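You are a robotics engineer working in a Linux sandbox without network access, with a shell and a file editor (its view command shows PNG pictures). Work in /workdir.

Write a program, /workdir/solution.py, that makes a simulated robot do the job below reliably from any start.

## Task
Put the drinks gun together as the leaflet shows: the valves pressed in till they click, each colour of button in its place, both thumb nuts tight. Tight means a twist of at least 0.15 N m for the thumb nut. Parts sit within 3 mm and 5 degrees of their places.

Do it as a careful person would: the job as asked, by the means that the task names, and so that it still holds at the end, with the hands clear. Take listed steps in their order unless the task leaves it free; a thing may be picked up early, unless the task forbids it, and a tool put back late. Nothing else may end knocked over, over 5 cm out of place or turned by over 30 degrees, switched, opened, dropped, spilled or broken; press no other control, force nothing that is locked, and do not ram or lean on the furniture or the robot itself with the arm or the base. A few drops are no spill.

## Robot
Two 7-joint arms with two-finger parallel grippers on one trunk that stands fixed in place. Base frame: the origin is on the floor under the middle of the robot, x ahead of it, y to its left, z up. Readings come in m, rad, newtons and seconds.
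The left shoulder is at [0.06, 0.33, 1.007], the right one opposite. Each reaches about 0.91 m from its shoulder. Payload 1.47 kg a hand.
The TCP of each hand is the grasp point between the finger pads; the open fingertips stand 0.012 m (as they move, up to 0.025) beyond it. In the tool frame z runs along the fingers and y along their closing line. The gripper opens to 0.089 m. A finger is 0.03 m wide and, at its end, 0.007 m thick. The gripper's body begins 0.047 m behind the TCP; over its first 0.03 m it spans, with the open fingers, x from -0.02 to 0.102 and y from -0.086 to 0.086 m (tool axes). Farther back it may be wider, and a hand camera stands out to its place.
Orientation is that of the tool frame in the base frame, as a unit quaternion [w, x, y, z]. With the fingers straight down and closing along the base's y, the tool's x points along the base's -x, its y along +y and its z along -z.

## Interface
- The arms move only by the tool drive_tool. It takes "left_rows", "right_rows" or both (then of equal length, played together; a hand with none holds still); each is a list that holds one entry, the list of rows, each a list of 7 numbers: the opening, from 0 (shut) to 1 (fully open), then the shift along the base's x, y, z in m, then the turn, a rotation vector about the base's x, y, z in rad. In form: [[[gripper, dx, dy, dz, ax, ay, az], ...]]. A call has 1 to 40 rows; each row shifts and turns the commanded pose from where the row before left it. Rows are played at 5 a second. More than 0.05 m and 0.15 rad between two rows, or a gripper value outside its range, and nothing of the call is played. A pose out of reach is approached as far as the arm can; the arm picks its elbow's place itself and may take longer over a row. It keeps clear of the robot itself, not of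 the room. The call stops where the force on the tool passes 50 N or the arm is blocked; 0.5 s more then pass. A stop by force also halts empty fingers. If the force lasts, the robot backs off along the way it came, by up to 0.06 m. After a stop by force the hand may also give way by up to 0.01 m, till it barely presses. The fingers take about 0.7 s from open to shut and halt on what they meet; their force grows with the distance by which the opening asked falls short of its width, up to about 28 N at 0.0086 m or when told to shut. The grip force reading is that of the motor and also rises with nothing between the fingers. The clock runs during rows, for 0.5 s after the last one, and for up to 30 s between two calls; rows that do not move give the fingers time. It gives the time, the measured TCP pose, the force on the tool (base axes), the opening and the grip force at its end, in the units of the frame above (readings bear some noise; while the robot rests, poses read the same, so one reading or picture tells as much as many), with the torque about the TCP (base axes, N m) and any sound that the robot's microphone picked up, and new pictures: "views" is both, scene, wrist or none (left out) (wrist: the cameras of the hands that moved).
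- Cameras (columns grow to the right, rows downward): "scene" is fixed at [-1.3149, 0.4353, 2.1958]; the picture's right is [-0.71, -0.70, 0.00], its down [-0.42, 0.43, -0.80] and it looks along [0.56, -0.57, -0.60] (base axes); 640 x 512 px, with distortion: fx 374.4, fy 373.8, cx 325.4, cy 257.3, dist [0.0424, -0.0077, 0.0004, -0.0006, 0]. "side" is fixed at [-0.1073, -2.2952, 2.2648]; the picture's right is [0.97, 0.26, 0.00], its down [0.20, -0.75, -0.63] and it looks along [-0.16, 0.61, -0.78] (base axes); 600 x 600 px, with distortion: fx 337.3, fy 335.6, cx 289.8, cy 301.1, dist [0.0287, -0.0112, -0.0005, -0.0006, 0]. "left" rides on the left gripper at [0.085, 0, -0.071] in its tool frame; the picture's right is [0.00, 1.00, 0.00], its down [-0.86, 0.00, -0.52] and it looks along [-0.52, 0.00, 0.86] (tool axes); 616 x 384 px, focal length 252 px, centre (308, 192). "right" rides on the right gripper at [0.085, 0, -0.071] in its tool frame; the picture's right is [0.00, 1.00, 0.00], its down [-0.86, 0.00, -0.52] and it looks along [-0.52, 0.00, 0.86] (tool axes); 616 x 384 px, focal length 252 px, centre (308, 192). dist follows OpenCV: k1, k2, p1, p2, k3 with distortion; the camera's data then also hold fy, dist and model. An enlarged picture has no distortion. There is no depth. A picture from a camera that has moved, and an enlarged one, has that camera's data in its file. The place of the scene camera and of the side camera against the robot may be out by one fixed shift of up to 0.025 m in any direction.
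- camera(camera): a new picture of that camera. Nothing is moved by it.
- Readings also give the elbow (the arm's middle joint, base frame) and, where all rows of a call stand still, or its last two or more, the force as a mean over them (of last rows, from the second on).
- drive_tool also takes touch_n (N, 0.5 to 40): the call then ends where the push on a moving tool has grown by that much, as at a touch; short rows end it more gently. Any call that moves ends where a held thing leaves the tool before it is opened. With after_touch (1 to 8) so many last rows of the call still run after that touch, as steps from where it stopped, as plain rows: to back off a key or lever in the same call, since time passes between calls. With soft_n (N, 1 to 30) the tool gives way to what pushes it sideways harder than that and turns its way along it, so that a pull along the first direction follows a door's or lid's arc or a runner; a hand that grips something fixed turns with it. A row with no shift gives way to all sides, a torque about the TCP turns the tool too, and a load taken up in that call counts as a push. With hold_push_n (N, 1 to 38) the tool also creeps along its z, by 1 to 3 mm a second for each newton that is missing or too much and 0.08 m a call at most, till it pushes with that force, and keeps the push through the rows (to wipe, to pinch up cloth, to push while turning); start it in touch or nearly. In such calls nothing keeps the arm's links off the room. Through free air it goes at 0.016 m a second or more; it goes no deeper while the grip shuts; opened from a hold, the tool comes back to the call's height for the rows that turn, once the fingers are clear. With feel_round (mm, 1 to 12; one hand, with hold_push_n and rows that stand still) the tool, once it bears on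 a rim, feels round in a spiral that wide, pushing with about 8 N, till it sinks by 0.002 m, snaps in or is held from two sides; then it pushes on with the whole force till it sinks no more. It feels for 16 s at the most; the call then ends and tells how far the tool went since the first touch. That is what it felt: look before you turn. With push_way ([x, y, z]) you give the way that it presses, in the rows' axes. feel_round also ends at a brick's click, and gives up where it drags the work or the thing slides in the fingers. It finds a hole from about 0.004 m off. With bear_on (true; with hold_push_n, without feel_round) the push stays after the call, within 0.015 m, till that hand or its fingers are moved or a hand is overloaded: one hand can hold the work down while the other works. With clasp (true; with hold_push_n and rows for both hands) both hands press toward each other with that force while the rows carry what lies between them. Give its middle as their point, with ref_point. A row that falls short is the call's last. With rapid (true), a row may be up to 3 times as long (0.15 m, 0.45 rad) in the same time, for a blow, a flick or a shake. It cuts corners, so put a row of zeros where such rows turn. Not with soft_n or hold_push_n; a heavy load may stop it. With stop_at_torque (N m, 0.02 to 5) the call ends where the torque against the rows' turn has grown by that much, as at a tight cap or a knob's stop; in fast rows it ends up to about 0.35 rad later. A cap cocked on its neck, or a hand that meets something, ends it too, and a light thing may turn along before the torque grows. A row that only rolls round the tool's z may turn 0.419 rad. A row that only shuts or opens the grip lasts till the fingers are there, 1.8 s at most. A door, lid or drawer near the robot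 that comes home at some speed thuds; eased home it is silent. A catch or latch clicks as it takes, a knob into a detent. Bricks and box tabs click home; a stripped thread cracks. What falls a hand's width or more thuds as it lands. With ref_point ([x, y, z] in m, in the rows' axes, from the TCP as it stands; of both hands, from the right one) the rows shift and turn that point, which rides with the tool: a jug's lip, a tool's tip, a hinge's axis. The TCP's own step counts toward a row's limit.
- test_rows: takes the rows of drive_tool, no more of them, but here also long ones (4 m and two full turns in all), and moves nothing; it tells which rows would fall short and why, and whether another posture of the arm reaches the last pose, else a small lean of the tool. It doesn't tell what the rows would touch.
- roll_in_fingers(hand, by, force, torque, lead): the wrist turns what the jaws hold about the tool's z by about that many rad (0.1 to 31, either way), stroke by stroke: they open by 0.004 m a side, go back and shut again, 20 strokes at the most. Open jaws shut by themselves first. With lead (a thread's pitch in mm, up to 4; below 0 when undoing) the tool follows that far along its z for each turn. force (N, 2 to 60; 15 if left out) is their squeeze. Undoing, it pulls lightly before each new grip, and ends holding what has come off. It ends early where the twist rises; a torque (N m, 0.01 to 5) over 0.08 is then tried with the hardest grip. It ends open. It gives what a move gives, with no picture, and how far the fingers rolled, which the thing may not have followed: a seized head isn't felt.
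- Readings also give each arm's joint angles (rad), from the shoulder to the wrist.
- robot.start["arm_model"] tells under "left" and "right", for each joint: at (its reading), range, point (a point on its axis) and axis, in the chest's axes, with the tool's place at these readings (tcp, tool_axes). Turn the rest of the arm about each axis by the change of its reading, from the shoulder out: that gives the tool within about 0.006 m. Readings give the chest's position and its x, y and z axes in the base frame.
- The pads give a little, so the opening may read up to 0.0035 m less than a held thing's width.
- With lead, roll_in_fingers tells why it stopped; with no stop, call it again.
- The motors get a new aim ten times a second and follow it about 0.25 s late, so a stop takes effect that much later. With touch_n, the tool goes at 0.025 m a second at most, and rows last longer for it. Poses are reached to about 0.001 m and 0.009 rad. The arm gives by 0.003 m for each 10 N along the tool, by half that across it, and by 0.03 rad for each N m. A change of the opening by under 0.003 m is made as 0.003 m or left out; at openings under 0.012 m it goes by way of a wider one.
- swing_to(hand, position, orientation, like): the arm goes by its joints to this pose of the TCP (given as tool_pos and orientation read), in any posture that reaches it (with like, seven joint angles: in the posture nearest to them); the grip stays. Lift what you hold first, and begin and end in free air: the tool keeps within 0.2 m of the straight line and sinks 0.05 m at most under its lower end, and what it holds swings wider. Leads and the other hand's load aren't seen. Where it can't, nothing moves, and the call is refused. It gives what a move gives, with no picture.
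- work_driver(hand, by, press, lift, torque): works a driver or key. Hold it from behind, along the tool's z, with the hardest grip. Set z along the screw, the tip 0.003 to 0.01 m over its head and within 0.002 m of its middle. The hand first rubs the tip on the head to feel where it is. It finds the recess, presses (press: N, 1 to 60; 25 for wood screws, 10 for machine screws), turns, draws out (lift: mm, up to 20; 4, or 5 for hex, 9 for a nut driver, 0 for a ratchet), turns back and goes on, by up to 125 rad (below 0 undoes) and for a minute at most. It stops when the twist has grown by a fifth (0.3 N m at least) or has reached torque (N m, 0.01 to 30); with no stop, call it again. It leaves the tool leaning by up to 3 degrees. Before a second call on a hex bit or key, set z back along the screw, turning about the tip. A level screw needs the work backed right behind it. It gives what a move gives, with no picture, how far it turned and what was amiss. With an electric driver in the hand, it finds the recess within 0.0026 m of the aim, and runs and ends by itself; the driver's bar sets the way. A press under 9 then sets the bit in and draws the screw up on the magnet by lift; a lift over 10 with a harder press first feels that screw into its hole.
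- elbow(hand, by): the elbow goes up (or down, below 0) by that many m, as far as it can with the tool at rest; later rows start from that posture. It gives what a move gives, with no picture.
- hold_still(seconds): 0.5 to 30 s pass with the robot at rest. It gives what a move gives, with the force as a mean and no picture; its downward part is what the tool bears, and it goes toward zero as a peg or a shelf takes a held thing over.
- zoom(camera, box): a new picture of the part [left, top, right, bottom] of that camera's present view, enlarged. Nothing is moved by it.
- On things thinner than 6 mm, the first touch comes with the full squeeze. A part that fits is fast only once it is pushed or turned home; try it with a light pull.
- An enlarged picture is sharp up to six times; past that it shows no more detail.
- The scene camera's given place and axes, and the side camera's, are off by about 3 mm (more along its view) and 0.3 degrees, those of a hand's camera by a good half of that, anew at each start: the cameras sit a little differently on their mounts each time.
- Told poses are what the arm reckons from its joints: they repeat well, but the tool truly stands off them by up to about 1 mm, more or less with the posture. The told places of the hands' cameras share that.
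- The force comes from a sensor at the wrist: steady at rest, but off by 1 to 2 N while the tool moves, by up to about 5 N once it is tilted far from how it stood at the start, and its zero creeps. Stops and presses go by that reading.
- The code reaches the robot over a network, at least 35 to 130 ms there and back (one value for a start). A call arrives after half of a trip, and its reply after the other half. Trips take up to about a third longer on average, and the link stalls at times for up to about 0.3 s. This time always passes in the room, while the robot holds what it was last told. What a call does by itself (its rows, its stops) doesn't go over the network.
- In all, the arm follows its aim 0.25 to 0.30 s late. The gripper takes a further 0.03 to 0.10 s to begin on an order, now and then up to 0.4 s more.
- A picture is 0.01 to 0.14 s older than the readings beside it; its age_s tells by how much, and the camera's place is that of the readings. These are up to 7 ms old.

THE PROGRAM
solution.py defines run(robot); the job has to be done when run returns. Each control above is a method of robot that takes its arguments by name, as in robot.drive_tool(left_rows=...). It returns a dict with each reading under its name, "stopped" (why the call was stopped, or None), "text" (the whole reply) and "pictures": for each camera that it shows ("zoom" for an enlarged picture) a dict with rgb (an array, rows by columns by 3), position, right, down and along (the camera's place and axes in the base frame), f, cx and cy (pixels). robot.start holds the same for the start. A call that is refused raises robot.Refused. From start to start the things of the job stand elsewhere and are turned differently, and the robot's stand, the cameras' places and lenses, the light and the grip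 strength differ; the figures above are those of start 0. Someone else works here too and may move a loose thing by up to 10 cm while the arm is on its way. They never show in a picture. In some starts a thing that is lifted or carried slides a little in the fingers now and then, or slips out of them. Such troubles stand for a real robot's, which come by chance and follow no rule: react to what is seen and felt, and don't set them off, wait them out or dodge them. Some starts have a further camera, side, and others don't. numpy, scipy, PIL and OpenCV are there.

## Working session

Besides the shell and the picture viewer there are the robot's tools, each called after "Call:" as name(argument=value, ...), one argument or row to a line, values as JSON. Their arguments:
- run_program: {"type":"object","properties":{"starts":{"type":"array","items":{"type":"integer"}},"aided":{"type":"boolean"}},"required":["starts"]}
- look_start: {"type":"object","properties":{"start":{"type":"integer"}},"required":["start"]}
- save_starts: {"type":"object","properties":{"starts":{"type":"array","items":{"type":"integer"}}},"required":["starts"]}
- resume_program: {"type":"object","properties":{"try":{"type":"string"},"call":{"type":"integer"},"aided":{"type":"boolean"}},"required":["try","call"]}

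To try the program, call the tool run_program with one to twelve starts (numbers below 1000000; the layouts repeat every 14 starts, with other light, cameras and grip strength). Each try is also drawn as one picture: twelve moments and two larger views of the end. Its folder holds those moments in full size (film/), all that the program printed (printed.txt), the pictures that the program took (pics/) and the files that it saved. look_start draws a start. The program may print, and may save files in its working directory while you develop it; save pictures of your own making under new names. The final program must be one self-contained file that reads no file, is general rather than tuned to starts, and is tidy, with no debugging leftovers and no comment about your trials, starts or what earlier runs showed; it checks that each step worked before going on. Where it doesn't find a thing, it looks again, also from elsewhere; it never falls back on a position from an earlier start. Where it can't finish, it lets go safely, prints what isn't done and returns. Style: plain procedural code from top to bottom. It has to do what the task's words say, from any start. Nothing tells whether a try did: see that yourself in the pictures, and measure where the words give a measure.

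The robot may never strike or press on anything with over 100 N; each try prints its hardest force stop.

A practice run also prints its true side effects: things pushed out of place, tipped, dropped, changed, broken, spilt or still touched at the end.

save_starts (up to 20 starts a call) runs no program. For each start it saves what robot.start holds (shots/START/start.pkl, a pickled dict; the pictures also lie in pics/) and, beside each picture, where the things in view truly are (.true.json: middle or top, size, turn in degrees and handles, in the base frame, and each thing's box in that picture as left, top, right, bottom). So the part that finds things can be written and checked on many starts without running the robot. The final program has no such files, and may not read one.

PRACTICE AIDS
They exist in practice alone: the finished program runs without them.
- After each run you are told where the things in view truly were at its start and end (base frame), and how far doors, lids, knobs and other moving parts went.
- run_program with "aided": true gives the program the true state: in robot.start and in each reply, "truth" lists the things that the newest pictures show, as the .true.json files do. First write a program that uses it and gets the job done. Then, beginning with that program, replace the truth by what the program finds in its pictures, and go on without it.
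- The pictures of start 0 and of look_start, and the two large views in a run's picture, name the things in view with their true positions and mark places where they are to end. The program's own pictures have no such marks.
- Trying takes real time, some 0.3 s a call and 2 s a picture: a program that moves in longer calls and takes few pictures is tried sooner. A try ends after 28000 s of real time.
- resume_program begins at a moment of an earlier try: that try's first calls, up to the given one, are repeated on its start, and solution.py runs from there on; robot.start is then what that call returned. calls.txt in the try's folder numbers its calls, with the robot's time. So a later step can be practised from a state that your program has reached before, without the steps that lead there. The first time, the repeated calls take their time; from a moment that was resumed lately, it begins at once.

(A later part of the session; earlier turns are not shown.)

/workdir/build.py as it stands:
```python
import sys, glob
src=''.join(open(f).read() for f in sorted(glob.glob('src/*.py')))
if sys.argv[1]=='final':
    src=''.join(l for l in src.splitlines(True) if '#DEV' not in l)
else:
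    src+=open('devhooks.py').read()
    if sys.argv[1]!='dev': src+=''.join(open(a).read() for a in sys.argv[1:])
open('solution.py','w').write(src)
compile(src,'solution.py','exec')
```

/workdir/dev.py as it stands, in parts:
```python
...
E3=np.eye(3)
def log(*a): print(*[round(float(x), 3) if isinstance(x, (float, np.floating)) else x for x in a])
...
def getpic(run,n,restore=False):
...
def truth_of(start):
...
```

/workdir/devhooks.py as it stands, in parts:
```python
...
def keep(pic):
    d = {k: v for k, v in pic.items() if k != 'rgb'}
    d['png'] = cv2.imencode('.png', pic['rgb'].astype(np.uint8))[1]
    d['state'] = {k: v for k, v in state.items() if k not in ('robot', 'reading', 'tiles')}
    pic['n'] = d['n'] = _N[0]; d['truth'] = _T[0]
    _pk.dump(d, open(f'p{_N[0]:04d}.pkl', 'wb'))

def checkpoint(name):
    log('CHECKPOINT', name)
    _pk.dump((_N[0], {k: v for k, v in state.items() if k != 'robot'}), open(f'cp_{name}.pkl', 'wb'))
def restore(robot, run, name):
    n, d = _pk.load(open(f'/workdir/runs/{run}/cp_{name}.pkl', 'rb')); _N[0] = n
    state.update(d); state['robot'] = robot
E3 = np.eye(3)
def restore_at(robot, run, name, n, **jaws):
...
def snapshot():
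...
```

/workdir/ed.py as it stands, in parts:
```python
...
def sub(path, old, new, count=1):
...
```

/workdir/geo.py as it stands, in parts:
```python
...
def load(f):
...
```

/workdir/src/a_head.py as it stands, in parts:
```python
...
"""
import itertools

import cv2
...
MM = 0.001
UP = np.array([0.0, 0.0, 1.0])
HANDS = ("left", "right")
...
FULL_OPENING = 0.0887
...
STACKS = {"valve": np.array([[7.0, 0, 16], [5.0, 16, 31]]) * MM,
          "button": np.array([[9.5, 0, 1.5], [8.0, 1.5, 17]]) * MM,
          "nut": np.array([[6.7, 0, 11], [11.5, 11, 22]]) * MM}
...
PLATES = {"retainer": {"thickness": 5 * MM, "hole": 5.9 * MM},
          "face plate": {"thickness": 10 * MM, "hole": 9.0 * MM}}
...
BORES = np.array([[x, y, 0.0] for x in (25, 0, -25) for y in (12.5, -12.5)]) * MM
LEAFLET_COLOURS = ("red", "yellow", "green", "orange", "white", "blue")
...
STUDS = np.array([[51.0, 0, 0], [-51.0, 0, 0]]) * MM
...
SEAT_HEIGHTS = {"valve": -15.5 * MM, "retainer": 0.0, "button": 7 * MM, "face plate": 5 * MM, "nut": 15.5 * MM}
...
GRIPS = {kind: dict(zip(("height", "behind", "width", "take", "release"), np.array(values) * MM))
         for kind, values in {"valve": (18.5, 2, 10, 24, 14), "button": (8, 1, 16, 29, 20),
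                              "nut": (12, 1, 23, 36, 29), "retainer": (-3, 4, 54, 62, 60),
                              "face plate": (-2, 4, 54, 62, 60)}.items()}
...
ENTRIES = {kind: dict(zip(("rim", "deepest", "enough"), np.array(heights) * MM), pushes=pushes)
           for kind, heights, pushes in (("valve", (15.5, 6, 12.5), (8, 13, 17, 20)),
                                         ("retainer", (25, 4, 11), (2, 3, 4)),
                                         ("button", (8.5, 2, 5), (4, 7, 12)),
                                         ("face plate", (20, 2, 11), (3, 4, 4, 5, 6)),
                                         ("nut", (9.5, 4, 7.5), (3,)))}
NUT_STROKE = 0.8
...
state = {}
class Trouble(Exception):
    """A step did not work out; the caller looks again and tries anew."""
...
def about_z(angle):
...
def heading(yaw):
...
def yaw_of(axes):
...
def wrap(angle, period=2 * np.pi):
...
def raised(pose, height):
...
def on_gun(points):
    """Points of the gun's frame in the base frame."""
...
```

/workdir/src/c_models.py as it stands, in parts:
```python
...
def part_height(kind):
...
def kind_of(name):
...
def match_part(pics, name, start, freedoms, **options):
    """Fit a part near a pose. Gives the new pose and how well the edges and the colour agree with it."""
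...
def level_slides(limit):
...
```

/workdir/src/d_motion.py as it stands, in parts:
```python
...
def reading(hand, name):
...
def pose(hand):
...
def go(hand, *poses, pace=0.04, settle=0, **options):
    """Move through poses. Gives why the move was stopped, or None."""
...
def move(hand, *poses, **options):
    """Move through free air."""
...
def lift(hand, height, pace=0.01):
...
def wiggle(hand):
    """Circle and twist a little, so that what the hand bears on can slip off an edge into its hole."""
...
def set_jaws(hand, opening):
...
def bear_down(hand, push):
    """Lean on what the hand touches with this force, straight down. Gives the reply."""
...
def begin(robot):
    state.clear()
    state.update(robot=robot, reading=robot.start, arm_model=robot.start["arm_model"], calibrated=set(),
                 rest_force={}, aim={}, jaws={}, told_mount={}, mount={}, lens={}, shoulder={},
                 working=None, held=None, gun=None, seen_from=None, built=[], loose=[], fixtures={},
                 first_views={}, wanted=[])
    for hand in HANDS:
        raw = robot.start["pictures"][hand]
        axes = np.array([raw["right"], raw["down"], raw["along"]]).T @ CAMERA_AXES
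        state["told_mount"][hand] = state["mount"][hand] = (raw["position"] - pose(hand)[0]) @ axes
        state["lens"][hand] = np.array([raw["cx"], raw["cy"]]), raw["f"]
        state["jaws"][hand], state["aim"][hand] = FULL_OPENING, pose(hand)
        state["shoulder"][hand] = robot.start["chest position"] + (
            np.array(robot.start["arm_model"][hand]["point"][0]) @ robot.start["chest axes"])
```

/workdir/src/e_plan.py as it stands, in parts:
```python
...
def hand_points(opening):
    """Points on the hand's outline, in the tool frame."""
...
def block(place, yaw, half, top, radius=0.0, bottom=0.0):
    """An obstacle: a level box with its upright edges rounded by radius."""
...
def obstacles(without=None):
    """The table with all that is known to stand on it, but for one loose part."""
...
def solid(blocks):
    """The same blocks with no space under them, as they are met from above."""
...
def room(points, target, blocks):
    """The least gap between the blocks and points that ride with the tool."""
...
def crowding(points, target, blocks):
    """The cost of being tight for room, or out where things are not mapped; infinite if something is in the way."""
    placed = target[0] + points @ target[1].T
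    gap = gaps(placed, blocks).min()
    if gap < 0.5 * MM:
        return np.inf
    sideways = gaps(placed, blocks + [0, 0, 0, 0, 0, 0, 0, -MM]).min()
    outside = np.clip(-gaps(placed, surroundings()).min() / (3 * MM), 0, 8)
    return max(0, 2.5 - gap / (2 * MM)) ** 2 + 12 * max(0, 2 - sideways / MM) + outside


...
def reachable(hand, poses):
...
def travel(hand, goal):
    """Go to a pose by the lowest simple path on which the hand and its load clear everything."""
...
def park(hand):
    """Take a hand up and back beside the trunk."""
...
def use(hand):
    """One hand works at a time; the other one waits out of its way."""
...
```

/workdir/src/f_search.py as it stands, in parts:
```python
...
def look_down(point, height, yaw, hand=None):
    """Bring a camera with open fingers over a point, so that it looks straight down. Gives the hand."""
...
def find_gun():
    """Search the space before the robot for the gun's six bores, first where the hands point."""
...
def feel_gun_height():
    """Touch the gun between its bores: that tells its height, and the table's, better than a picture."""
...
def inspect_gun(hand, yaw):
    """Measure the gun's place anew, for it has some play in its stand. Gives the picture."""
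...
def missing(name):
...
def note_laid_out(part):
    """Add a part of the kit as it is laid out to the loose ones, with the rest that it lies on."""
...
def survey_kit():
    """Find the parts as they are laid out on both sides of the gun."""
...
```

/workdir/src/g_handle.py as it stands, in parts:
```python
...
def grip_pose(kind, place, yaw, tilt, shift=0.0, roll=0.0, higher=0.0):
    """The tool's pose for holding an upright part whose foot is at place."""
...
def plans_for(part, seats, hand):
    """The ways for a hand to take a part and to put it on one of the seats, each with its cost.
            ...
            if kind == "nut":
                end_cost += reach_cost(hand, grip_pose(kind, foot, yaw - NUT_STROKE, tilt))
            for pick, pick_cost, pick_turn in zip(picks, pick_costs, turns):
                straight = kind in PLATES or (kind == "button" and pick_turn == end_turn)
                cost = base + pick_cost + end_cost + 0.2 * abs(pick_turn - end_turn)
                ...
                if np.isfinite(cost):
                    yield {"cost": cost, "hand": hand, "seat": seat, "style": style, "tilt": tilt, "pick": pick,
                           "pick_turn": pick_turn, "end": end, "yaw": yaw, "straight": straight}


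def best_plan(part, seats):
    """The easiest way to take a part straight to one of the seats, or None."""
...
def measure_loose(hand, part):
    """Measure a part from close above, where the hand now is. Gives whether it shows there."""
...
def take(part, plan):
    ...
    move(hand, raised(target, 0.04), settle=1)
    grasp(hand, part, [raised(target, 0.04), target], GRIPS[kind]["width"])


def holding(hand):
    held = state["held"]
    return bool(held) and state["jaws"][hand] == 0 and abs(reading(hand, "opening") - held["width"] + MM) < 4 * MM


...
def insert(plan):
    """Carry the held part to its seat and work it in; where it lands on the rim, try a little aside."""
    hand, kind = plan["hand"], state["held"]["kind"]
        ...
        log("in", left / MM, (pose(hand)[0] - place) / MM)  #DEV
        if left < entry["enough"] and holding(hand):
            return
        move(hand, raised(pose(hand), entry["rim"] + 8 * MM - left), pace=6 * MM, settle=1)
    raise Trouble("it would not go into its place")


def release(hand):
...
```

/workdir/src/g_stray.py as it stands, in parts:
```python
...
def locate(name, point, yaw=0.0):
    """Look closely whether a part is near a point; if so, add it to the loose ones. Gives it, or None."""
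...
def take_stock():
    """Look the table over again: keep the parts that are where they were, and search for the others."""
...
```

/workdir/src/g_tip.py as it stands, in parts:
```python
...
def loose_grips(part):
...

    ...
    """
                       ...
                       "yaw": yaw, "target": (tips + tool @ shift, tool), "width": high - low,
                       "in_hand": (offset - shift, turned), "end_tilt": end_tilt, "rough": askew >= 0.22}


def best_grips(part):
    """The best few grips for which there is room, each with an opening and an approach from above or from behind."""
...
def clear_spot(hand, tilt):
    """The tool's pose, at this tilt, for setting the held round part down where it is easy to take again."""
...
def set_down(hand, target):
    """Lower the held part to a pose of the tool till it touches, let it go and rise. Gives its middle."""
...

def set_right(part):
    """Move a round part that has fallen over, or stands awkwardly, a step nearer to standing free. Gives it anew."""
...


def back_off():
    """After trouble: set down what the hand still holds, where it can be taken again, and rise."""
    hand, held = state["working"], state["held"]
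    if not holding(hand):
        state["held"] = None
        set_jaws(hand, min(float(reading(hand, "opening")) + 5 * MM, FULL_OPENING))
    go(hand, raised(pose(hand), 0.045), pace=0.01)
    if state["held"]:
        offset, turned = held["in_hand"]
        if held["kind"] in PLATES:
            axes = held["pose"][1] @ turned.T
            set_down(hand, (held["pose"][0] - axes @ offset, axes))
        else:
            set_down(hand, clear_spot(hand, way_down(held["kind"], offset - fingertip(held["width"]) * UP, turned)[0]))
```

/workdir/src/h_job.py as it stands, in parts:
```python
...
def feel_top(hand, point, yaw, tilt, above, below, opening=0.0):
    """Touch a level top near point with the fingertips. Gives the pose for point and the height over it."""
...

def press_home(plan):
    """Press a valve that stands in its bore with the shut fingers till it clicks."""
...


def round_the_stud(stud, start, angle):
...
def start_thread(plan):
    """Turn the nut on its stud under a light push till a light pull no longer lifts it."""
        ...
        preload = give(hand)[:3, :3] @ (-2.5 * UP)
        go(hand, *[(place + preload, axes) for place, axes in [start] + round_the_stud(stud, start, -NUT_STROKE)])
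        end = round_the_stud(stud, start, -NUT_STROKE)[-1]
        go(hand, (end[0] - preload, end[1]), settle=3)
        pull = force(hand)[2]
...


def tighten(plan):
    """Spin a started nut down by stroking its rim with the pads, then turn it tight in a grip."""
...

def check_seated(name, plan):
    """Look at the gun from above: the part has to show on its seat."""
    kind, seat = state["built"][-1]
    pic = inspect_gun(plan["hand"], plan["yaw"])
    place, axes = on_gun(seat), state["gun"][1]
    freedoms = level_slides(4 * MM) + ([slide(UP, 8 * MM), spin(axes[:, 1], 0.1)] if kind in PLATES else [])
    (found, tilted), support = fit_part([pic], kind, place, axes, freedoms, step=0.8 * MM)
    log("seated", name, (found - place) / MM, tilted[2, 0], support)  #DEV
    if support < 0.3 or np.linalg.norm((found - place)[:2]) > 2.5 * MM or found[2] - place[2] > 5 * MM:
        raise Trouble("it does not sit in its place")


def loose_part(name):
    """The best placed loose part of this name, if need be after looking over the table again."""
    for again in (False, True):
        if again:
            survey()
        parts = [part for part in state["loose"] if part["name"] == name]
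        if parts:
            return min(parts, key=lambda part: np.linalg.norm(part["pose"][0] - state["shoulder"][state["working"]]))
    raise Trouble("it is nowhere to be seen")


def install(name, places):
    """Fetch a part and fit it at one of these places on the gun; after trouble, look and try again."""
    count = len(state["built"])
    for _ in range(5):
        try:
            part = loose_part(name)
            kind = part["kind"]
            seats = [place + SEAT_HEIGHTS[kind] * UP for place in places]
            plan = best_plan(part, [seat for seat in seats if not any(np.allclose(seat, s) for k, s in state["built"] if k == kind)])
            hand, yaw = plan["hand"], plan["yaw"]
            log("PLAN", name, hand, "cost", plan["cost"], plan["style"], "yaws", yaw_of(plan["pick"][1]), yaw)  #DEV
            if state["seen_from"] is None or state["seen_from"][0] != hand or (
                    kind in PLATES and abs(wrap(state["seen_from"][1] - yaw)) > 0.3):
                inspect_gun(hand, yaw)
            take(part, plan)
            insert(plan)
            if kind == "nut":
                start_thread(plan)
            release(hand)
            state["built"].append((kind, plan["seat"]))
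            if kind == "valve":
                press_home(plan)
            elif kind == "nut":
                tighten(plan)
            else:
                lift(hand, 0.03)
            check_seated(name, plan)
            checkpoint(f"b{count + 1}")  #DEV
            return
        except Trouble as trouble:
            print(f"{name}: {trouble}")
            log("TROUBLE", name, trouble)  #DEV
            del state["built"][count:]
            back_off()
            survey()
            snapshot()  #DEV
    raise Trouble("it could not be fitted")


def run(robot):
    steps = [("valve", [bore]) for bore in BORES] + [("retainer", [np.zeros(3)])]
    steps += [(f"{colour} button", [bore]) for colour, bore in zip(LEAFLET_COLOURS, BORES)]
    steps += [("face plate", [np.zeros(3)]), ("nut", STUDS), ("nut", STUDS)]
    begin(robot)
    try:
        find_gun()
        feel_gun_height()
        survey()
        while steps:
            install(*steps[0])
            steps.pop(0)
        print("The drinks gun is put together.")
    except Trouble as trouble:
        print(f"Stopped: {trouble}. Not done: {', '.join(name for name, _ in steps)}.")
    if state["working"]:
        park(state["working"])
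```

```bash
cd /workdir && python3 - <<'E'
from ed import *
sub('src/d_motion.py','first_views={}, wanted=[])','first_views={}, wanted=[], mishaps=[])')
sub('src/e_plan.py','''    return max(0, 2.5 - gap / (2 * MM)) ** 2 + 12 * max(0, 2 - sideways / MM) + outside
''','''    failed = sum(np.linalg.norm(target[0] - place) < 0.008 and np.linalg.norm(target[1] - axes) < 0.25
                 for place, axes in state["mishaps"])
    return max(0, 2.5 - gap / (2 * MM)) ** 2 + 12 * max(0, 2 - sideways / MM) + outside + 15 * failed
''')
sub('src/e_plan.py','''"""The cost of being tight for room, or out where things are not mapped; infinite if something is in the way."""''','''"""The cost of a pose that is tight for room, off the mapped area or has failed before; infinite if blocked."""''')
sub('src/g_handle.py','''"pick_turn": pick_turn, "end": end,''','''"pick_turn": pick_turn, "pick_cost": pick_cost, "end": end,''')
block('src/g_handle.py','grasp','''
def grasp(hand, part, approach, width, slack=3 * MM, in_hand=None):
    """Follow the approach till the open jaws are round a part, and shut them."""
    state["loose"] = [other for other in state["loose"] if other is not part]
    state["mishaps"].append(approach[-1])
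    if go(hand, *approach[1:], pace=5 * MM, touch_n=5):
        raise Trouble("the fingers met something on their way to it")
    shut = set_jaws(hand, 0.0) + MM
    if shut < 6 * MM or abs(shut - width) > slack:
        raise Trouble("the fingers did not shut on it")
    state["mishaps"].pop()
    place, axes = pose(hand)
    in_hand = in_hand or ((part["pose"][0] - place) @ axes, axes.T @ part["pose"][1])
    state["held"] = dict(part, in_hand=in_hand, width=max(width, shut))
''')
sub('src/g_handle.py','''    grasp(hand, part, [raised(target, 0.04), target], GRIPS[kind]["width"])
''','''    grasp(hand, part, [raised(target, 0.04), target], GRIPS[kind]["width"])
    move(hand, raised(target, 0.012), raised(target, 0.04), pace=7 * MM)
''')
block('src/g_handle.py','holding','''
def holding(hand):
    return bool(state["held"]) and state["jaws"][hand] == 0 and reading(hand, "opening") > 5 * MM
''')
sub('src/g_handle.py','''        if left < entry["enough"] and holding(hand):
            return
''','''        if left < entry["enough"] and holding(hand):
            return left
''')
sub('src/g_handle.py','''"""Carry the held part to its seat and work it in; where it lands on the rim, try a little aside."""''','''"""Work the held part into its seat, a little aside if it lands on the rim. Gives the height left over the seat."""''')
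block('src/g_tip.py','set_right','''
def set_right(part, grips):
    """Move a round part that has fallen over, or stands awkwardly, a step nearer to standing free. Gives it anew."""
    hand = grips[0]["hand"]
    use(hand)
    if hand not in state["calibrated"]:
        look_down(part["pose"][0], 0.25, yaw_of(state["gun"][1]), hand)
    grip = next((grip for grip in grips if grip["hand"] == hand and reachable(hand, grip["approach"])), grips[0])
    log("REGRIP", part["name"], hand, grip["cost"], "yaw", grip["yaw"], "tilt", np.arctan2(grip["target"][1][2, 0], -grip["target"][1][2, 2]), grip["end_tilt"], "axis", grip["in_hand"][1][:, 2], len(grip["approach"]), grip["width"], grip["opening"])  #DEV
    state["jaws"][hand] = grip["opening"]
    travel(hand, grip["approach"][0])
    seen = part["pose"][0]
    measure_loose(hand, part)
    approach = [(place + part["pose"][0] - seen, axes) for place, axes in grip["approach"]]
    move(hand, approach[0], settle=1)
    grasp(hand, part, approach, grip["width"], 0.025, grip["in_hand"])
    state["held"]["end_tilt"] = grip["end_tilt"]
    move(hand, *[raised(step, 1.5 * MM) for step in approach[::-1]], pace=7 * MM)
    part = locate(part["name"], set_down(hand, clear_spot(hand, grip["end_tilt"])))
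    if part is None:
        raise Trouble("it did not stay where it was set down")
    return part
''')
sub('src/g_tip.py',''', "end_tilt": end_tilt, "rough": askew >= 0.22}''',''', "end_tilt": end_tilt}''')
block('src/g_tip.py','back_off','''
def back_off():
    """After trouble: rise, and set down what the hand still holds where it can be taken again."""
    hand, held = state["working"], state["held"]
    if holding(hand) and not go(hand, raised(pose(hand), 0.045), pace=5 * MM, touch_n=12):
        offset, turned = held["in_hand"]
        if held["kind"] in PLATES:
            axes = held["pose"][1] @ turned.T
            set_down(hand, (held["pose"][0] - axes @ offset, axes))
        else:
            set_down(hand, clear_spot(hand, held.get("end_tilt", np.arctan2(turned[0, 2], -turned[2, 2]))))
        return
    state["held"] = None
    if state["jaws"][hand] == 0:
        set_jaws(hand, min(float(reading(hand, "opening")) + 6 * MM, FULL_OPENING))
    place, axes = pose(hand)
    if room(hand_points(state["jaws"][hand]), (place, axes), solid(obstacles()[1:])) < -3 * MM and axes[2, 0] > 0.8:
        place = place - 0.04 * heading(yaw_of(axes))
    go(hand, (place, axes), raised((place, axes), 0.045), pace=0.01)
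''')
block('src/h_job.py','press_home','''
def press_home(plan, left):
    """Press a valve that stands in its bore with the shut fingers till it clicks."""
    hand, top = plan["hand"], on_gun(plan["seat"]) + part_height("valve") * UP
    lift(hand, 0.02)
    for _ in range(3):
        target, _ = feel_top(hand, top, plan["yaw"], plan["tilt"], left + 4 * MM, 4 * MM)
        clicked = any("snap" in str(bear_down(hand, push).get("heard")) for push in (14, 21, 27, 33, 38, 43))
        bear_down(hand, 3)
        height = pose(hand)[0][2] - target[0][2]
        log("pressed", clicked, height / MM)  #DEV
        move(hand, raised(target, 0.03), pace=0.012)
        if height < (3 if clicked else 1.5) * MM:
            return
    raise Trouble("it did not click home")


def pat_down(plan, left):
    """Feel with the fingertips on its long edges whether a plate lies on its seat, and work it down if not."""
    hand, (kind, seat) = plan["hand"], state["built"][-1]
    lift(hand, 0.03)
    for push in (4, 7, 10, 14, 0):
        target, left = feel_top(hand, on_gun(seat) + part_height(kind) * UP, plan["yaw"], plan["tilt"],
                                left + 4 * MM, 3 * MM, opening=0.046)
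        if left < 1.3 * MM or not push:
            break
        bear_down(hand, push)
        wiggle(hand)
    move(hand, raised(target, 0.04), pace=0.012)
    if left > 2.2 * MM:
        raise Trouble("it does not lie flat on its seat")
''')
sub('src/h_job.py','''        go(hand, *[(place + preload, axes) for place, axes in [start] + round_the_stud(stud, start, -NUT_STROKE)])
        end = round_the_stud(stud, start, -NUT_STROKE)[-1]
''','''        stroke = [start] + round_the_stud(stud, start, -NUT_STROKE)
        if go(hand, *[(place + preload, axes) for place, axes in stroke], stop_at_torque=0.25):
            return
        end = stroke[-1]
''')
block('src/h_job.py','check_seated','''
def check_seated(name, plan):
    """Look at the gun from above: a button or a plate has to show on its seat."""
    kind, seat = state["built"][-1]
    pic = inspect_gun(plan["hand"], plan["yaw"])
    if kind not in ("valve", "nut"):
        place = on_gun(seat)
        (found, _), support = match_part([pic], name, (place, state["gun"][1]), level_slides(4 * MM), step=0.8 * MM)
        log("seated", name, (found - place) / MM, support)  #DEV
        if support < 0.28 or np.linalg.norm(found - place) > 2.8 * MM:
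            raise Trouble("it does not sit in its place")
''')
block('src/h_job.py','loose_part','''
def loose_part(name):
    """The loose part of this name to take next: one that has strayed, else the nearest."""
    parts = [part for part in state["loose"] if part["name"] == name]
    if not parts:
        raise Trouble("it is nowhere to be seen")
    shoulder = state["shoulder"][state["working"]]
    return min(parts, key=lambda part: np.linalg.norm(part["pose"][0] - shoulder) - ("stray" in part))


def fetch(part, seats):
    """Take a part, after setting it right if it can't be taken well as it lies. Gives the plan for it."""
    for _ in range(6):
        plan = best_plan(part, seats)
        bother = plan["pick_cost"] if plan else np.inf
        grips = best_grips(part) if part["kind"] in STACKS and bother > 14 else []
        if grips and grips[0]["cost"] + 8 < bother:
            part = set_right(part, grips)
        elif plan:
            log("PLAN", part["name"], plan["hand"], "cost", plan["cost"], bother, plan["style"], "yaws", yaw_of(plan["pick"][1]), plan["yaw"])  #DEV
            hand, yaw = state["seen_from"] or (None, 0.0)
            if hand != plan["hand"] or (part["kind"] in PLATES and abs(wrap(yaw - plan["yaw"])) > 0.3):
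                inspect_gun(plan["hand"], plan["yaw"])
            take(part, plan)
            return plan
        else:
            break
    raise Trouble("no hand has the room and the reach to take it and put it in")


def sits_on(part, seat):
    offset = part["pose"][0] - on_gun(seat)
    return np.hypot(*offset[:2]) < 3.5 * MM and offset[2] < ENTRIES[part["kind"]]["rim"] and part["pose"][1][2, 2] > 0.99


def return_to(part, plan):
    """Come back to a part that already sits on its seat, and grip it if it is a nut. Gives its height over the seat."""
    hand, kind = plan["hand"], part["kind"]
    inspect_gun(hand, plan["yaw"])
    left = part["pose"][0][2] - on_gun(plan["seat"])[2]
    part["pose"] = on_gun(plan["seat"]) + left * UP, part["pose"][1]
    target = grip_pose(kind, part["pose"][0], plan["yaw"], plan["tilt"])
    state["jaws"][hand] = GRIPS[kind]["release"]
    travel(hand, raised(target, 0.04))
    state["loose"] = [other for other in state["loose"] if other is not part]
    if kind == "nut":
        grasp(hand, part, [raised(target, 0.04), target], GRIPS[kind]["width"])
    return left + 2 * MM
''')
block('src/h_job.py','install','''
def install(name, places):
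    """Fetch a part and fit it at a free one of these places; after trouble, look round and try again."""
    kind, count, plan = kind_of(name), len(state["built"]), None
    seats = [place + SEAT_HEIGHTS[kind] * UP for place in places]
    seats = [seat for seat in seats if not any(np.allclose(seat, taken) for _, taken in state["built"])]
    for attempt in range(7):
        try:
            if attempt:
                back_off()
            if attempt or missing(name):
                take_stock()
                snapshot()  #DEV
            part = loose_part(name)
            if plan and sits_on(part, plan["seat"]):
                left = return_to(part, plan)
            else:
                plan = fetch(part, seats)
                left = insert(plan)
            if kind == "nut":
                start_thread(plan)
            if state["held"]:
                release(plan["hand"])
            state["built"].append((kind, plan["seat"]))
            if kind == "valve":
                press_home(plan, left)
            elif kind in PLATES:
                pat_down(plan, left)
            elif kind == "nut":
                tighten(plan)
            else:
                lift(plan["hand"], 0.03)
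            check_seated(name, plan)
            state["wanted"].remove(name)
            checkpoint(f"b{count + 1}")  #DEV
            return
        except Trouble as trouble:
            print(f"{name}: {trouble}")
            log("TROUBLE", name, trouble)  #DEV
            del state["built"][count:]
            state["seen_from"] = None
    raise Trouble(f"the {name} could not be fitted")


def stand_clear():
    """Leave the working hand empty and away from the work."""
    if state["working"] and state["gun"] is not None and state["wanted"]:
        with contextlib.suppress(Trouble):
            back_off()
    if state["working"] and not holding(state["working"]):
        with contextlib.suppress(Trouble):
            park(state["working"])
''')
block('src/h_job.py','run','''
def run(robot):
    steps = [("valve", [bore]) for bore in BORES] + [("retainer", [np.zeros(3)])]
    steps += [(f"{colour} button", [bore]) for colour, bore in zip(LEAFLET_COLOURS, BORES)]
    steps += [("face plate", [np.zeros(3)]), ("nut", STUDS), ("nut", STUDS)]
    begin(robot)
    state["wanted"] = [name for name, _ in steps]
    try:
        find_gun()
        feel_gun_height()
        survey_kit()
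        checkpoint("b0")  #DEV
        for name, places in steps:
            install(name, places)
        print("The drinks gun is put together.")
    except Trouble as trouble:
        print(f"Stopped: {trouble}. Not done: {', '.join(state['wanted'])}.")
    stand_clear()
''')
sub('src/a_head.py','import itertools\n','import contextlib\nimport itertools\n')
sub('devhooks.py',"if k not in ('robot', 'reading', 'tiles')","if k not in ('robot', 'reading', 'first_views')")
sub('devhooks.py',"d = {k: v for k, v in pic.items() if k != 'rgb'}","d = {k: v for k, v in pic.items() if k != 'rgb'}")
sub('devhooks.py',"{k: v for k, v in state.items() if k != 'robot'}), open(f'cp_","{k: v for k, v in state.items() if k != 'robot' and (k != 'first_views' or name == 'b0')}), open(f'cp_")
sub('devhooks.py',"    state.update(d); state['robot'] = robot","    state.update(d); state['robot'] = robot\n    state['first_views'] = _pk.load(open(f'/workdir/runs/{run}/cp_b0.pkl', 'rb'))[1]['first_views']")
E
cat > t9.py <<'E'
from dev import *
import time,sys
p=getpic('runs/020_start14',12,True)
for s in map(int,sys.argv[1:]):
    T=truth_of(s); gy=np.radians(45) if s==13 else 0
    steps = [("valve", [bore]) for bore in BORES] + [("retainer", [np.zeros(3)])]+[(f"{colour} button", [bore]) for colour, bore in zip(LEAFLET_COLOURS, BORES)]+[("face plate", [np.zeros(3)]), ("nut", STUDS), ("nut", STUDS)]
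    state.update(fixtures={},loose=[],held=None,built=[],mishaps=[],wanted=[n for n,_ in steps],working='left',gun=(np.array([0.5238,0.5445,0.8035]) if s==13 else np.array([0.755,0.015,0.8035]),about_z(gy)))
    for t in T:
        kind=[k for k in GRIPS if k in t['name']][0]
        note_laid_out({'kind':kind,'name':t['name'] if kind=='button' else kind,'pose':(np.array([*t['centre'][:2],t['foot_top_z'][0]]),about_z(np.radians(t['yaw']+90)) if kind not in('valve','nut') else E3)})
    out=[]; t0=time.time()
    for name,places in steps:
        part=loose_part(name); kind=part['kind']
        seats=[pl+SEAT_HEIGHTS[kind]*UP for pl in places]; seats=[seat for seat in seats if not any(np.allclose(seat, s) for k, s in state["built"] if k == kind)]
        plans=sorted((pl for h in HANDS for pl in plans_for(part,seats,h)),key=lambda p:p['cost'])
        if not plans: out.append(name+' NONE'); state['built'].append((kind,seats[0])); state['loose']=[p for p in state['loose'] if p is not part]; continue
        pl=plans[0]
        out.append(f"{pl['hand'][0]}{pl['cost']:.0f}/{pl['pick_cost']:.0f}"+('' if pl['straight'] or kind!='button' else '*')+(f"{np.array(pl['style'])}g{room(hand_points(GRIPS[kind]['take']),pl['pick'],solid(obstacles(part)))*1000:.0f}" if kind in PLATES else ''))
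        state['working']=pl['hand']; state['loose']=[p for p in state['loose'] if p is not part]; state['built'].append((kind,pl['seat']))
    print(s,*out,int(time.time()-t0))
E
export OMP_NUM_THREADS=1 OPENBLAS_NUM_THREADS=1; (python3 t9.py 0 1 2 3 4 5 6 > /tmp/a.txt &  python3 t9.py 7 8 9 10 11 12 13 > /tmp/b.txt; wait); cat /tmp/a.txt /tmp/b.txt | sed 's/  */ /g'
```

```text
0 l0/0 l0/0 l0/0 l0/0 l0/0 l0/0 l1/0[0.65 0. 0. 0. ]g10 l1/0 l0/0 l0/0 l3/0 l5/1 l4/0 l4/0[0.55 0. 0.08 0. ]g5 l0/0 l1/0 6
1 l0/0 l0/0 l0/0 l0/0 l0/0 l0/0 l2/0[0.65 0. 0. 0. ]g4 l0/0 l0/0 l1/0 l4/0 l1/1 l3/0 l6/0[0.65 0. 0.16 0. ]g4 l0/0 r4/0 6
2 l0/0 l0/0 l0/0 l0/0 l0/0 l0/0 l4/2[0.75 0. 0. 0. ]g2 l0/0 l0/0 l8/1* l3/0 l0/0 l3/0 r5/0[0.65 0. 0. 0. ]g11 r0/0 r1/0 6
3 l0/0 l0/0 l0/0 l0/0 l0/0 l0/0 l2/0[0.65 0. 0. 0. ]g5 l2/1 l0/0 l0/0 l4/0 l4/2 l4/0 l4/3[0.65 0. 0. 0. ]g2 l1/0 l0/0 6
4 l0/0 l0/0 l0/0 l0/0 l0/0 l0/0 l1/0[0.65 0. 0. 0. ]g7 l0/0 l1/0 l0/0 l3/0 l5/1 l3/0 r5/0[0.65 0. 0. 0. ]g11 r0/0 l4/0 6
5 l0/0 l0/0 l0/0 l0/0 l0/0 l0/0 l1/0[0.65 0. 0. 0. ]g10 l0/0 l2/1 l0/0 l4/0 l0/0 blue button NONE l2/0[0.75 0. 0. 0. ]g11 l0/0 l1/0 7
6 l0/0 l0/0 l0/0 l0/0 l0/0 l0/0 l3/1[0.55 0. 0. 0. ]g3 l0/0 l0/0 l1/0 l4/0 l0/0 l3/0 l2/0[0.75 0. 0. 0. ]g5 l0/0 l2/1 7
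7 l1/1 l0/0 l0/0 l1/1 l0/0 l0/0 l1/0[0.65 0. 0. 0. ]g10 l0/0 l0/0 l1/0 r12/5 r0/0 l7/0 l2/0[0.55 0. 0. 0. ]g7 l0/0 l0/0 6
8 l0/0 l0/0 l0/0 l0/0 l0/0 l0/0 l8/1[ 0.45 0. -0.16 0. ]g4 l0/0 l1/0 l0/0 l3/0 l2/1 l3/0 r5/0[0.65 0. 0. 0. ]g11 r0/0 r1/0 5
9 l0/0 l0/0 l0/0 l0/0 l0/0 l0/0 l1/0[0.65 0. 0. 0. ]g10 l0/0 l1/0 l0/0 l3/0 l2/1 l3/0 l2/1[0.75 0. 0. 0. ]g9 l0/0 l0/0 6
10 l0/0 l0/0 l0/0 l0/0 l0/0 l0/0 l3/0[ 0.65 0. -0.08 0. ]g4 l0/0 l0/0 l2/1 l4/0 l0/0 l3/0 l6/1[0.65 0. 0.16 0. ]g5 l1/1 l1/0 6
11 l0/0 l0/0 l0/0 l0/0 l0/0 l0/0 l6/1[ 0.65 0. -0.16 0. ]g4 l0/0 l0/0 l1/0 l4/0 l2/1 l4/0 r5/0[0.65 0. 0. 0. ]g11 r0/0 r1/0 6
12 l0/0 l0/0 l0/0 l0/0 l0/0 l0/0 l2/0[0.65 0. 0. 0. ]g4 l0/0 l1/1 l0/0 l4/0 l1/0 r14/4 r1/0[0.65 0. 0. 0. ]g11 r1/0 l4/0 5
13 l1/1 l1/1 l1/1 l1/1 l1/1 l1/1 l5/2[ 0.55 0. -0.08 0. ]g2 l1/1 l0/0 l4/3 l4/0 l0/0 l3/0 l1/0[0.65 0. 0. 0. ]g11 l2/1 l0/0 4
```

```bash
cd /workdir && python3 build.py dev && python3 -m pyflakes solution.py 2>/dev/null | head
```

```text
(no output)
```

Call:
run_program(
  starts=[15,16,17,19,27,18],
  aided=true,
)

```text
start 15: the program ran to its end; ended at 730 s after 511 calls; force stops 1, the hardest at 50 N; side effects: none; picture: runs/023_start15/film.png
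truly, at the start (base frame, m): red button middle [0.705, -0.169, 0.738], turned -97.0 degrees; yellow button middle [0.527, -0.107, 0.738], turned -92.0 degrees; green button middle [0.517, -0.002, 0.738], turned -107.0 degrees; orange button middle [0.578, -0.195, 0.738], turned -115.0 degrees; white button middle [0.619, -0.088, 0.738], turned -60.0 degrees; blue button middle [0.564, -0.144, 0.738], turned -98.0 degrees; retainer plate middle [0.688, 0.116, 0.744], turned -80.0 degrees; face plate middle [0.734, -0.084, 0.747], turned -90.0 degrees; valve cartridge middle [0.542, 0.187, 0.749], turned -97.0 degrees; valve cartridge middle [0.537, 0.145, 0.749], turned -97.0 degrees; valve cartridge middle [0.532, 0.104, 0.749], turned -97.0 degrees; valve cartridge middle [0.583, 0.182, 0.749], turned -97.0 degrees; valve cartridge middle [0.579, 0.141, 0.749], turned -97.0 degrees; valve cartridge middle [0.574, 0.099, 0.749], turned -97.0 degrees; thumb nut middle [0.791, 0.103, 0.741], turned -96.0 degrees; thumb nut middle [0.78, -0.159, 0.741], turned -109.0 degrees
truly, at the end (base frame, m): red button middle [0.78, 0.027, 0.819], turned -90.0 degrees; yellow button middle [0.78, 0.002, 0.819], turned -94.0 degrees; green button middle [0.755, 0.027, 0.819], turned -90.0 degrees; orange button middle [0.755, 0.002, 0.819], turned -102.0 degrees; white button middle [0.73, 0.027, 0.819], turned -93.0 degrees; blue button middle [0.73, 0.002, 0.819], turned -93.0 degrees; retainer plate middle [0.755, 0.015, 0.806], turned -90.0 degrees; face plate middle [0.755, 0.015, 0.814], turned -90.0 degrees; valve cartridge middle [0.78, 0.027, 0.803], turned -97.0 degrees; valve cartridge middle [0.78, 0.002, 0.803], turned -112.0 degrees; valve cartridge middle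 [0.755, 0.002, 0.803], turned -111.0 degrees; valve cartridge middle [0.73, 0.027, 0.803], turned -95.0 degrees; thumb nut middle [0.806, 0.015, 0.83], turned -116.0 degrees; thumb nut middle [0.704, 0.014, 0.83], turned -107.0 degrees; shipping label middle [0.698, 0.355, 0.805], turned -90.0 degrees; valve rack middle [0.558, 0.143, 0.737], turned -97.0 degrees
The drinks gun is put together.

start 16: the program ran to its end; ended at 717 s after 508 calls; force stops 0; side effects: none; picture: runs/023_start16/film.png
truly, at the start (base frame, m): red button middle [0.649, -0.148, 0.738], turned -98.0 degrees; yellow button middle [0.566, -0.196, 0.738], turned -73.0 degrees; green button middle [0.607, -0.047, 0.738], turned -119.0 degrees; orange button middle [0.555, -0.078, 0.738], turned -68.0 degrees; white button middle [0.638, -0.108, 0.738], turned -73.0 degrees; blue button middle [0.697, -0.11, 0.738], turned -84.0 degrees; retainer plate middle [0.719, 0.118, 0.744], turned -88.0 degrees; face plate middle [0.792, -0.116, 0.747], turned -91.0 degrees; valve cartridge middle [0.528, 0.204, 0.749], turned -63.0 degrees; valve cartridge middle [0.547, 0.166, 0.749], turned -63.0 degrees; valve cartridge middle [0.566, 0.129, 0.749], turned -63.0 degrees; valve cartridge middle [0.565, 0.223, 0.749], turned -63.0 degrees; valve cartridge middle [0.584, 0.185, 0.749], turned -63.0 degrees; valve cartridge middle [0.603, 0.148, 0.749], turned -63.0 degrees; thumb nut middle [0.685, 0.235, 0.741], turned -69.0 degrees; thumb nut middle [0.811, -0.185, 0.741], turned -57.0 degrees
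truly, at the end (base frame, m): red button middle [0.78, 0.028, 0.82], turned -93.0 degrees; yellow button middle [0.78, 0.003, 0.819], turned -91.0 degrees; green button middle [0.755, 0.028, 0.819], turned -167.0 degrees; orange button middle [0.755, 0.003, 0.819], turned -98.0 degrees; white button middle [0.73, 0.028, 0.819], turned -90.0 degrees; blue button middle [0.73, 0.003, 0.819], turned -100.0 degrees; retainer plate middle [0.754, 0.015, 0.806], turned -90.0 degrees; face plate middle [0.754, 0.015, 0.814], turned -90.0 degrees; valve cartridge middle [0.78, 0.028, 0.804], turned -63.0 degrees; valve cartridge middle [0.78, 0.003, 0.804], turned -78.0 degrees; valve cartridge middle [0.755, 0.003, 0.803], turned -87.0 degrees; valve cartridge middle [0.755, 0.028, 0.803], turned -62.0 degrees; valve cartridge middle [0.73, 0.028, 0.803], turned -62.0 degrees; valve cartridge middle [0.73, 0.003, 0.803], turned -78.0 degrees; thumb nut middle [0.806, 0.015, 0.83], turned -113.0 degrees; thumb nut middle [0.704, 0.015, 0.83], turned -68.0 degrees
The drinks gun is put together.

start 17: the program ran to its end; ended at 718 s after 528 calls; force stops 0; side effects: none; picture: runs/023_start17/film.png
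truly, at the start (base frame, m): red button middle [0.583, -0.043, 0.738], turned -66.0 degrees; yellow button middle [0.51, -0.148, 0.738], turned -100.0 degrees; green button middle [0.653, -0.144, 0.738], turned -87.0 degrees; orange button middle [0.55, -0.12, 0.738], turned -106.0 degrees; white button middle [0.673, -0.041, 0.738], turned -73.0 degrees; blue button middle [0.601, -0.137, 0.738], turned -106.0 degrees; retainer plate middle [0.783, 0.126, 0.744], turned -82.0 degrees; face plate middle [0.772, -0.093, 0.747], turned -98.0 degrees; valve cartridge middle [0.626, 0.238, 0.749], turned -88.0 degrees; valve cartridge middle [0.628, 0.196, 0.749], turned -88.0 degrees; valve cartridge middle [0.629, 0.154, 0.749], turned -88.0 degrees; valve cartridge middle [0.668, 0.239, 0.749], turned -88.0 degrees; valve cartridge middle [0.67, 0.198, 0.749], turned -88.0 degrees; valve cartridge middle [0.671, 0.156, 0.749], turned -88.0 degrees; thumb nut middle [0.77, 0.232, 0.741], turned -78.0 degrees; thumb nut middle [0.7, -0.177, 0.741], turned -79.0 degrees
truly, at the end (base frame, m): red button middle [0.78, 0.028, 0.819], turned -91.0 degrees; yellow button middle [0.78, 0.003, 0.819], turned -100.0 degrees; green button middle [0.755, 0.027, 0.819], turned -91.0 degrees; orange button middle [0.755, 0.002, 0.819], turned -95.0 degrees; white button middle [0.73, 0.027, 0.82], turned -94.0 degrees; blue button middle [0.73, 0.002, 0.82], turned -99.0 degrees; retainer plate middle [0.755, 0.015, 0.806], turned -90.0 degrees; face plate middle [0.755, 0.014, 0.814], turned -90.0 degrees; valve cartridge middle [0.755, 0.002, 0.803], turned -102.0 degrees; valve cartridge middle [0.78, 0.002, 0.803], turned -102.0 degrees; valve cartridge middle [0.78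, 0.027, 0.804], turned -87.0 degrees; valve cartridge middle [0.73, 0.002, 0.804], turned -117.0 degrees; valve cartridge middle [0.73, 0.027, 0.804], turned -87.0 degrees; valve cartridge middle [0.755, 0.027, 0.803], turned -88.0 degrees; thumb nut middle [0.806, 0.015, 0.83], turned -135.0 degrees; thumb nut middle [0.704, 0.014, 0.83], turned -76.0 degrees
face plate: the fingers met something on their way to it
The drinks gun is put together.

start 19: the program ran to its end; ended at 1023 s after 787 calls; force stops 0; side effects: none; picture: runs/023_start19/film.png
truly, at the start (base frame, m): red button middle [0.539, -0.062, 0.738], turned -67.0 degrees; yellow button middle [0.656, -0.143, 0.738], turned -73.0 degrees; green button middle [0.589, -0.084, 0.738], turned -102.0 degrees; orange button middle [0.524, -0.146, 0.738], turned -122.0 degrees; white button middle [0.651, -0.094, 0.738], turned -73.0 degrees; blue button middle [0.7, -0.04, 0.738], turned -95.0 degrees; retainer plate middle [0.718, 0.123, 0.744], turned -103.0 degrees; face plate middle [0.746, -0.113, 0.747], turned -90.0 degrees; valve cartridge middle [0.569, 0.199, 0.749], turned -102.0 degrees; valve cartridge middle [0.56, 0.158, 0.749], turned -102.0 degrees; valve cartridge middle [0.551, 0.116, 0.749], turned -102.0 degrees; valve cartridge middle [0.61, 0.19, 0.749], turned -102.0 degrees; valve cartridge middle [0.601, 0.149, 0.749], turned -102.0 degrees; valve cartridge middle [0.592, 0.108, 0.749], turned -102.0 degrees; thumb nut middle [0.749, 0.207, 0.741], turned -89.0 degrees; thumb nut middle [0.705, -0.186, 0.741], turned -100.0 degrees
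truly, at the end (base frame, m): red button middle [0.779, 0.028, 0.82], turned -89.0 degrees; yellow button middle [0.779, 0.003, 0.82], turned -94.0 degrees; green button middle [0.755, 0.028, 0.819], turned -86.0 degrees; orange button middle [0.754, 0.003, 0.819], turned -97.0 degrees; white button middle [0.73, 0.028, 0.819], turned -86.0 degrees; blue button middle [0.729, 0.003, 0.82], turned -106.0 degrees; retainer plate middle [0.754, 0.016, 0.806], turned -90.0 degrees; face plate middle [0.754, 0.016, 0.814], turned -90.0 degrees; valve cartridge middle [0.73, 0.028, 0.803], turned -116.0 degrees; valve cartridge middle [0.755, 0.028, 0.803], turned -104.0 degrees; valve cartridge middle [0.78, 0.028, 0.804], turned -104.0 degrees; valve cartridge middle [0.73, 0.003, 0.804], turned -119.0 degrees; valve cartridge middle [0.755, 0.003, 0.803], turned -118.0 degrees; valve cartridge middle [0.78, 0.003, 0.804], turned -118.0 degrees; thumb nut middle [0.806, 0.015, 0.83], turned -129.0 degrees; thumb nut middle [0.704, 0.015, 0.83], turned 51.0 degrees
nut: the part slipped out of the fingers
nut: it is no longer where it was seen
nut: the part slipped out of the fingers
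nut: the right hand did not get where it was sent (out of reach)
The drinks gun is put together.

start 27: the program ran to its end; ended at 787 s after 563 calls; force stops 0; side effects: none; picture: runs/023_start27/film.png
truly, at the start (base frame, m): red button middle [0.419, 0.322, 0.738], turned -83.0 degrees; yellow button middle [0.556, 0.368, 0.738], turned -37.0 degrees; green button middle [0.349, 0.376, 0.738], turned -61.0 degrees; orange button middle [0.541, 0.264, 0.738], turned -75.0 degrees; white button middle [0.518, 0.426, 0.738], turned -28.0 degrees; blue button middle [0.482, 0.324, 0.738], turned -56.0 degrees; retainer plate middle [0.459, 0.623, 0.744], turned -40.0 degrees; face plate middle [0.618, 0.455, 0.747], turned -45.0 degrees; valve cartridge middle [0.266, 0.542, 0.749], turned -42.0 degrees; valve cartridge middle [0.297, 0.514, 0.749], turned -42.0 degrees; valve cartridge middle [0.329, 0.486, 0.749], turned -42.0 degrees; valve cartridge middle [0.294, 0.573, 0.749], turned -42.0 degrees; valve cartridge middle [0.325, 0.545, 0.749], turned -42.0 degrees; valve cartridge middle [0.357, 0.517, 0.749], turned -42.0 degrees; thumb nut middle [0.299, 0.67, 0.741], turned -24.0 degrees; thumb nut middle [0.666, 0.389, 0.741], turned -40.0 degrees
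truly, at the end (base frame, m): red button middle [0.531, 0.571, 0.82], turned -48.0 degrees; yellow button middle [0.549, 0.553, 0.82], turned -47.0 degrees; green button middle [0.514, 0.553, 0.82], turned -45.0 degrees; orange button middle [0.532, 0.536, 0.82], turned -46.0 degrees; white button middle [0.496, 0.535, 0.82], turned -47.0 degrees; blue button middle [0.514, 0.518, 0.82], turned -49.0 degrees; retainer plate middle [0.523, 0.544, 0.806], turned -45.0 degrees; face plate middle [0.523, 0.544, 0.814], turned -45.0 degrees; valve cartridge middle [0.532, 0.571, 0.804], turned -10.0 degrees; valve cartridge middle [0.549, 0.553, 0.804], turned -12.0 degrees; valve cartridge middle [0.514, 0.553, 0.804], turned 3.0 degrees; valve cartridge middle [0.532, 0.536, 0.804], turned 18.0 degrees; valve cartridge middle [0.497, 0.535, 0.804], turned 4.0 degrees; valve cartridge middle [0.514, 0.518, 0.804], turned -26.0 degrees; thumb nut middle [0.559, 0.581, 0.83], turned -89.0 degrees; thumb nut middle [0.487, 0.508, 0.83], turned -25.0 degrees
nut: the part slipped out of the fingers
The drinks gun is put together.

start 18: the program ran to its end; ended at 897 s after 622 calls; force stops 0; side effects: none; picture: runs/023_start18/film.png
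truly, at the start (base frame, m): red button middle [0.675, -0.129, 0.738], turned -101.0 degrees; yellow button middle [0.591, -0.173, 0.738], turned -111.0 degrees; green button middle [0.683, -0.07, 0.738], turned -80.0 degrees; orange button middle [0.526, -0.086, 0.738], turned -100.0 degrees; white button middle [0.625, -0.057, 0.738], turned -117.0 degrees; blue button middle [0.655, -0.174, 0.738], turned -74.0 degrees; retainer plate middle [0.755, 0.132, 0.744], turned -87.0 degrees; face plate middle [0.782, -0.103, 0.747], turned -74.0 degrees; valve cartridge middle [0.592, 0.214, 0.749], turned -85.0 degrees; valve cartridge middle [0.595, 0.172, 0.749], turned -85.0 degrees; valve cartridge middle [0.598, 0.13, 0.749], turned -85.0 degrees; valve cartridge middle [0.633, 0.217, 0.749], turned -85.0 degrees; valve cartridge middle [0.637, 0.175, 0.749], turned -85.0 degrees; valve cartridge middle [0.64, 0.133, 0.749], turned -85.0 degrees; thumb nut middle [0.748, 0.214, 0.741], turned -94.0 degrees; thumb nut middle [0.77, -0.194, 0.741], turned -82.0 degrees
truly, at the end (base frame, m): red button middle [0.78, 0.027, 0.82], turned -92.0 degrees; yellow button middle [0.78, 0.003, 0.82], turned -91.0 degrees; green button middle [0.754, 0.027, 0.82], turned -89.0 degrees; orange button middle [0.754, 0.003, 0.82], turned -97.0 degrees; white button middle [0.729, 0.027, 0.82], turned -88.0 degrees; blue button middle [0.729, 0.003, 0.82], turned -104.0 degrees; retainer plate middle [0.754, 0.015, 0.806], turned -90.0 degrees; face plate middle [0.754, 0.015, 0.814], turned -90.0 degrees; valve cartridge middle [0.78, 0.027, 0.804], turned -102.0 degrees; valve cartridge middle [0.78, 0.002, 0.804], turned -99.0 degrees; valve cartridge middle [0.755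, 0.027, 0.804], turned -87.0 degrees; valve cartridge middle [0.755, 0.002, 0.804], turned -116.0 degrees; valve cartridge middle [0.73, 0.027, 0.804], turned -87.0 degrees; valve cartridge middle [0.73, 0.002, 0.804], turned -100.0 degrees; thumb nut middle [0.806, 0.015, 0.83], turned -118.0 degrees; thumb nut middle [0.704, 0.015, 0.83], turned -65.0 degrees
white button: the fingers met something on their way to it
The drinks gun is put together.
```

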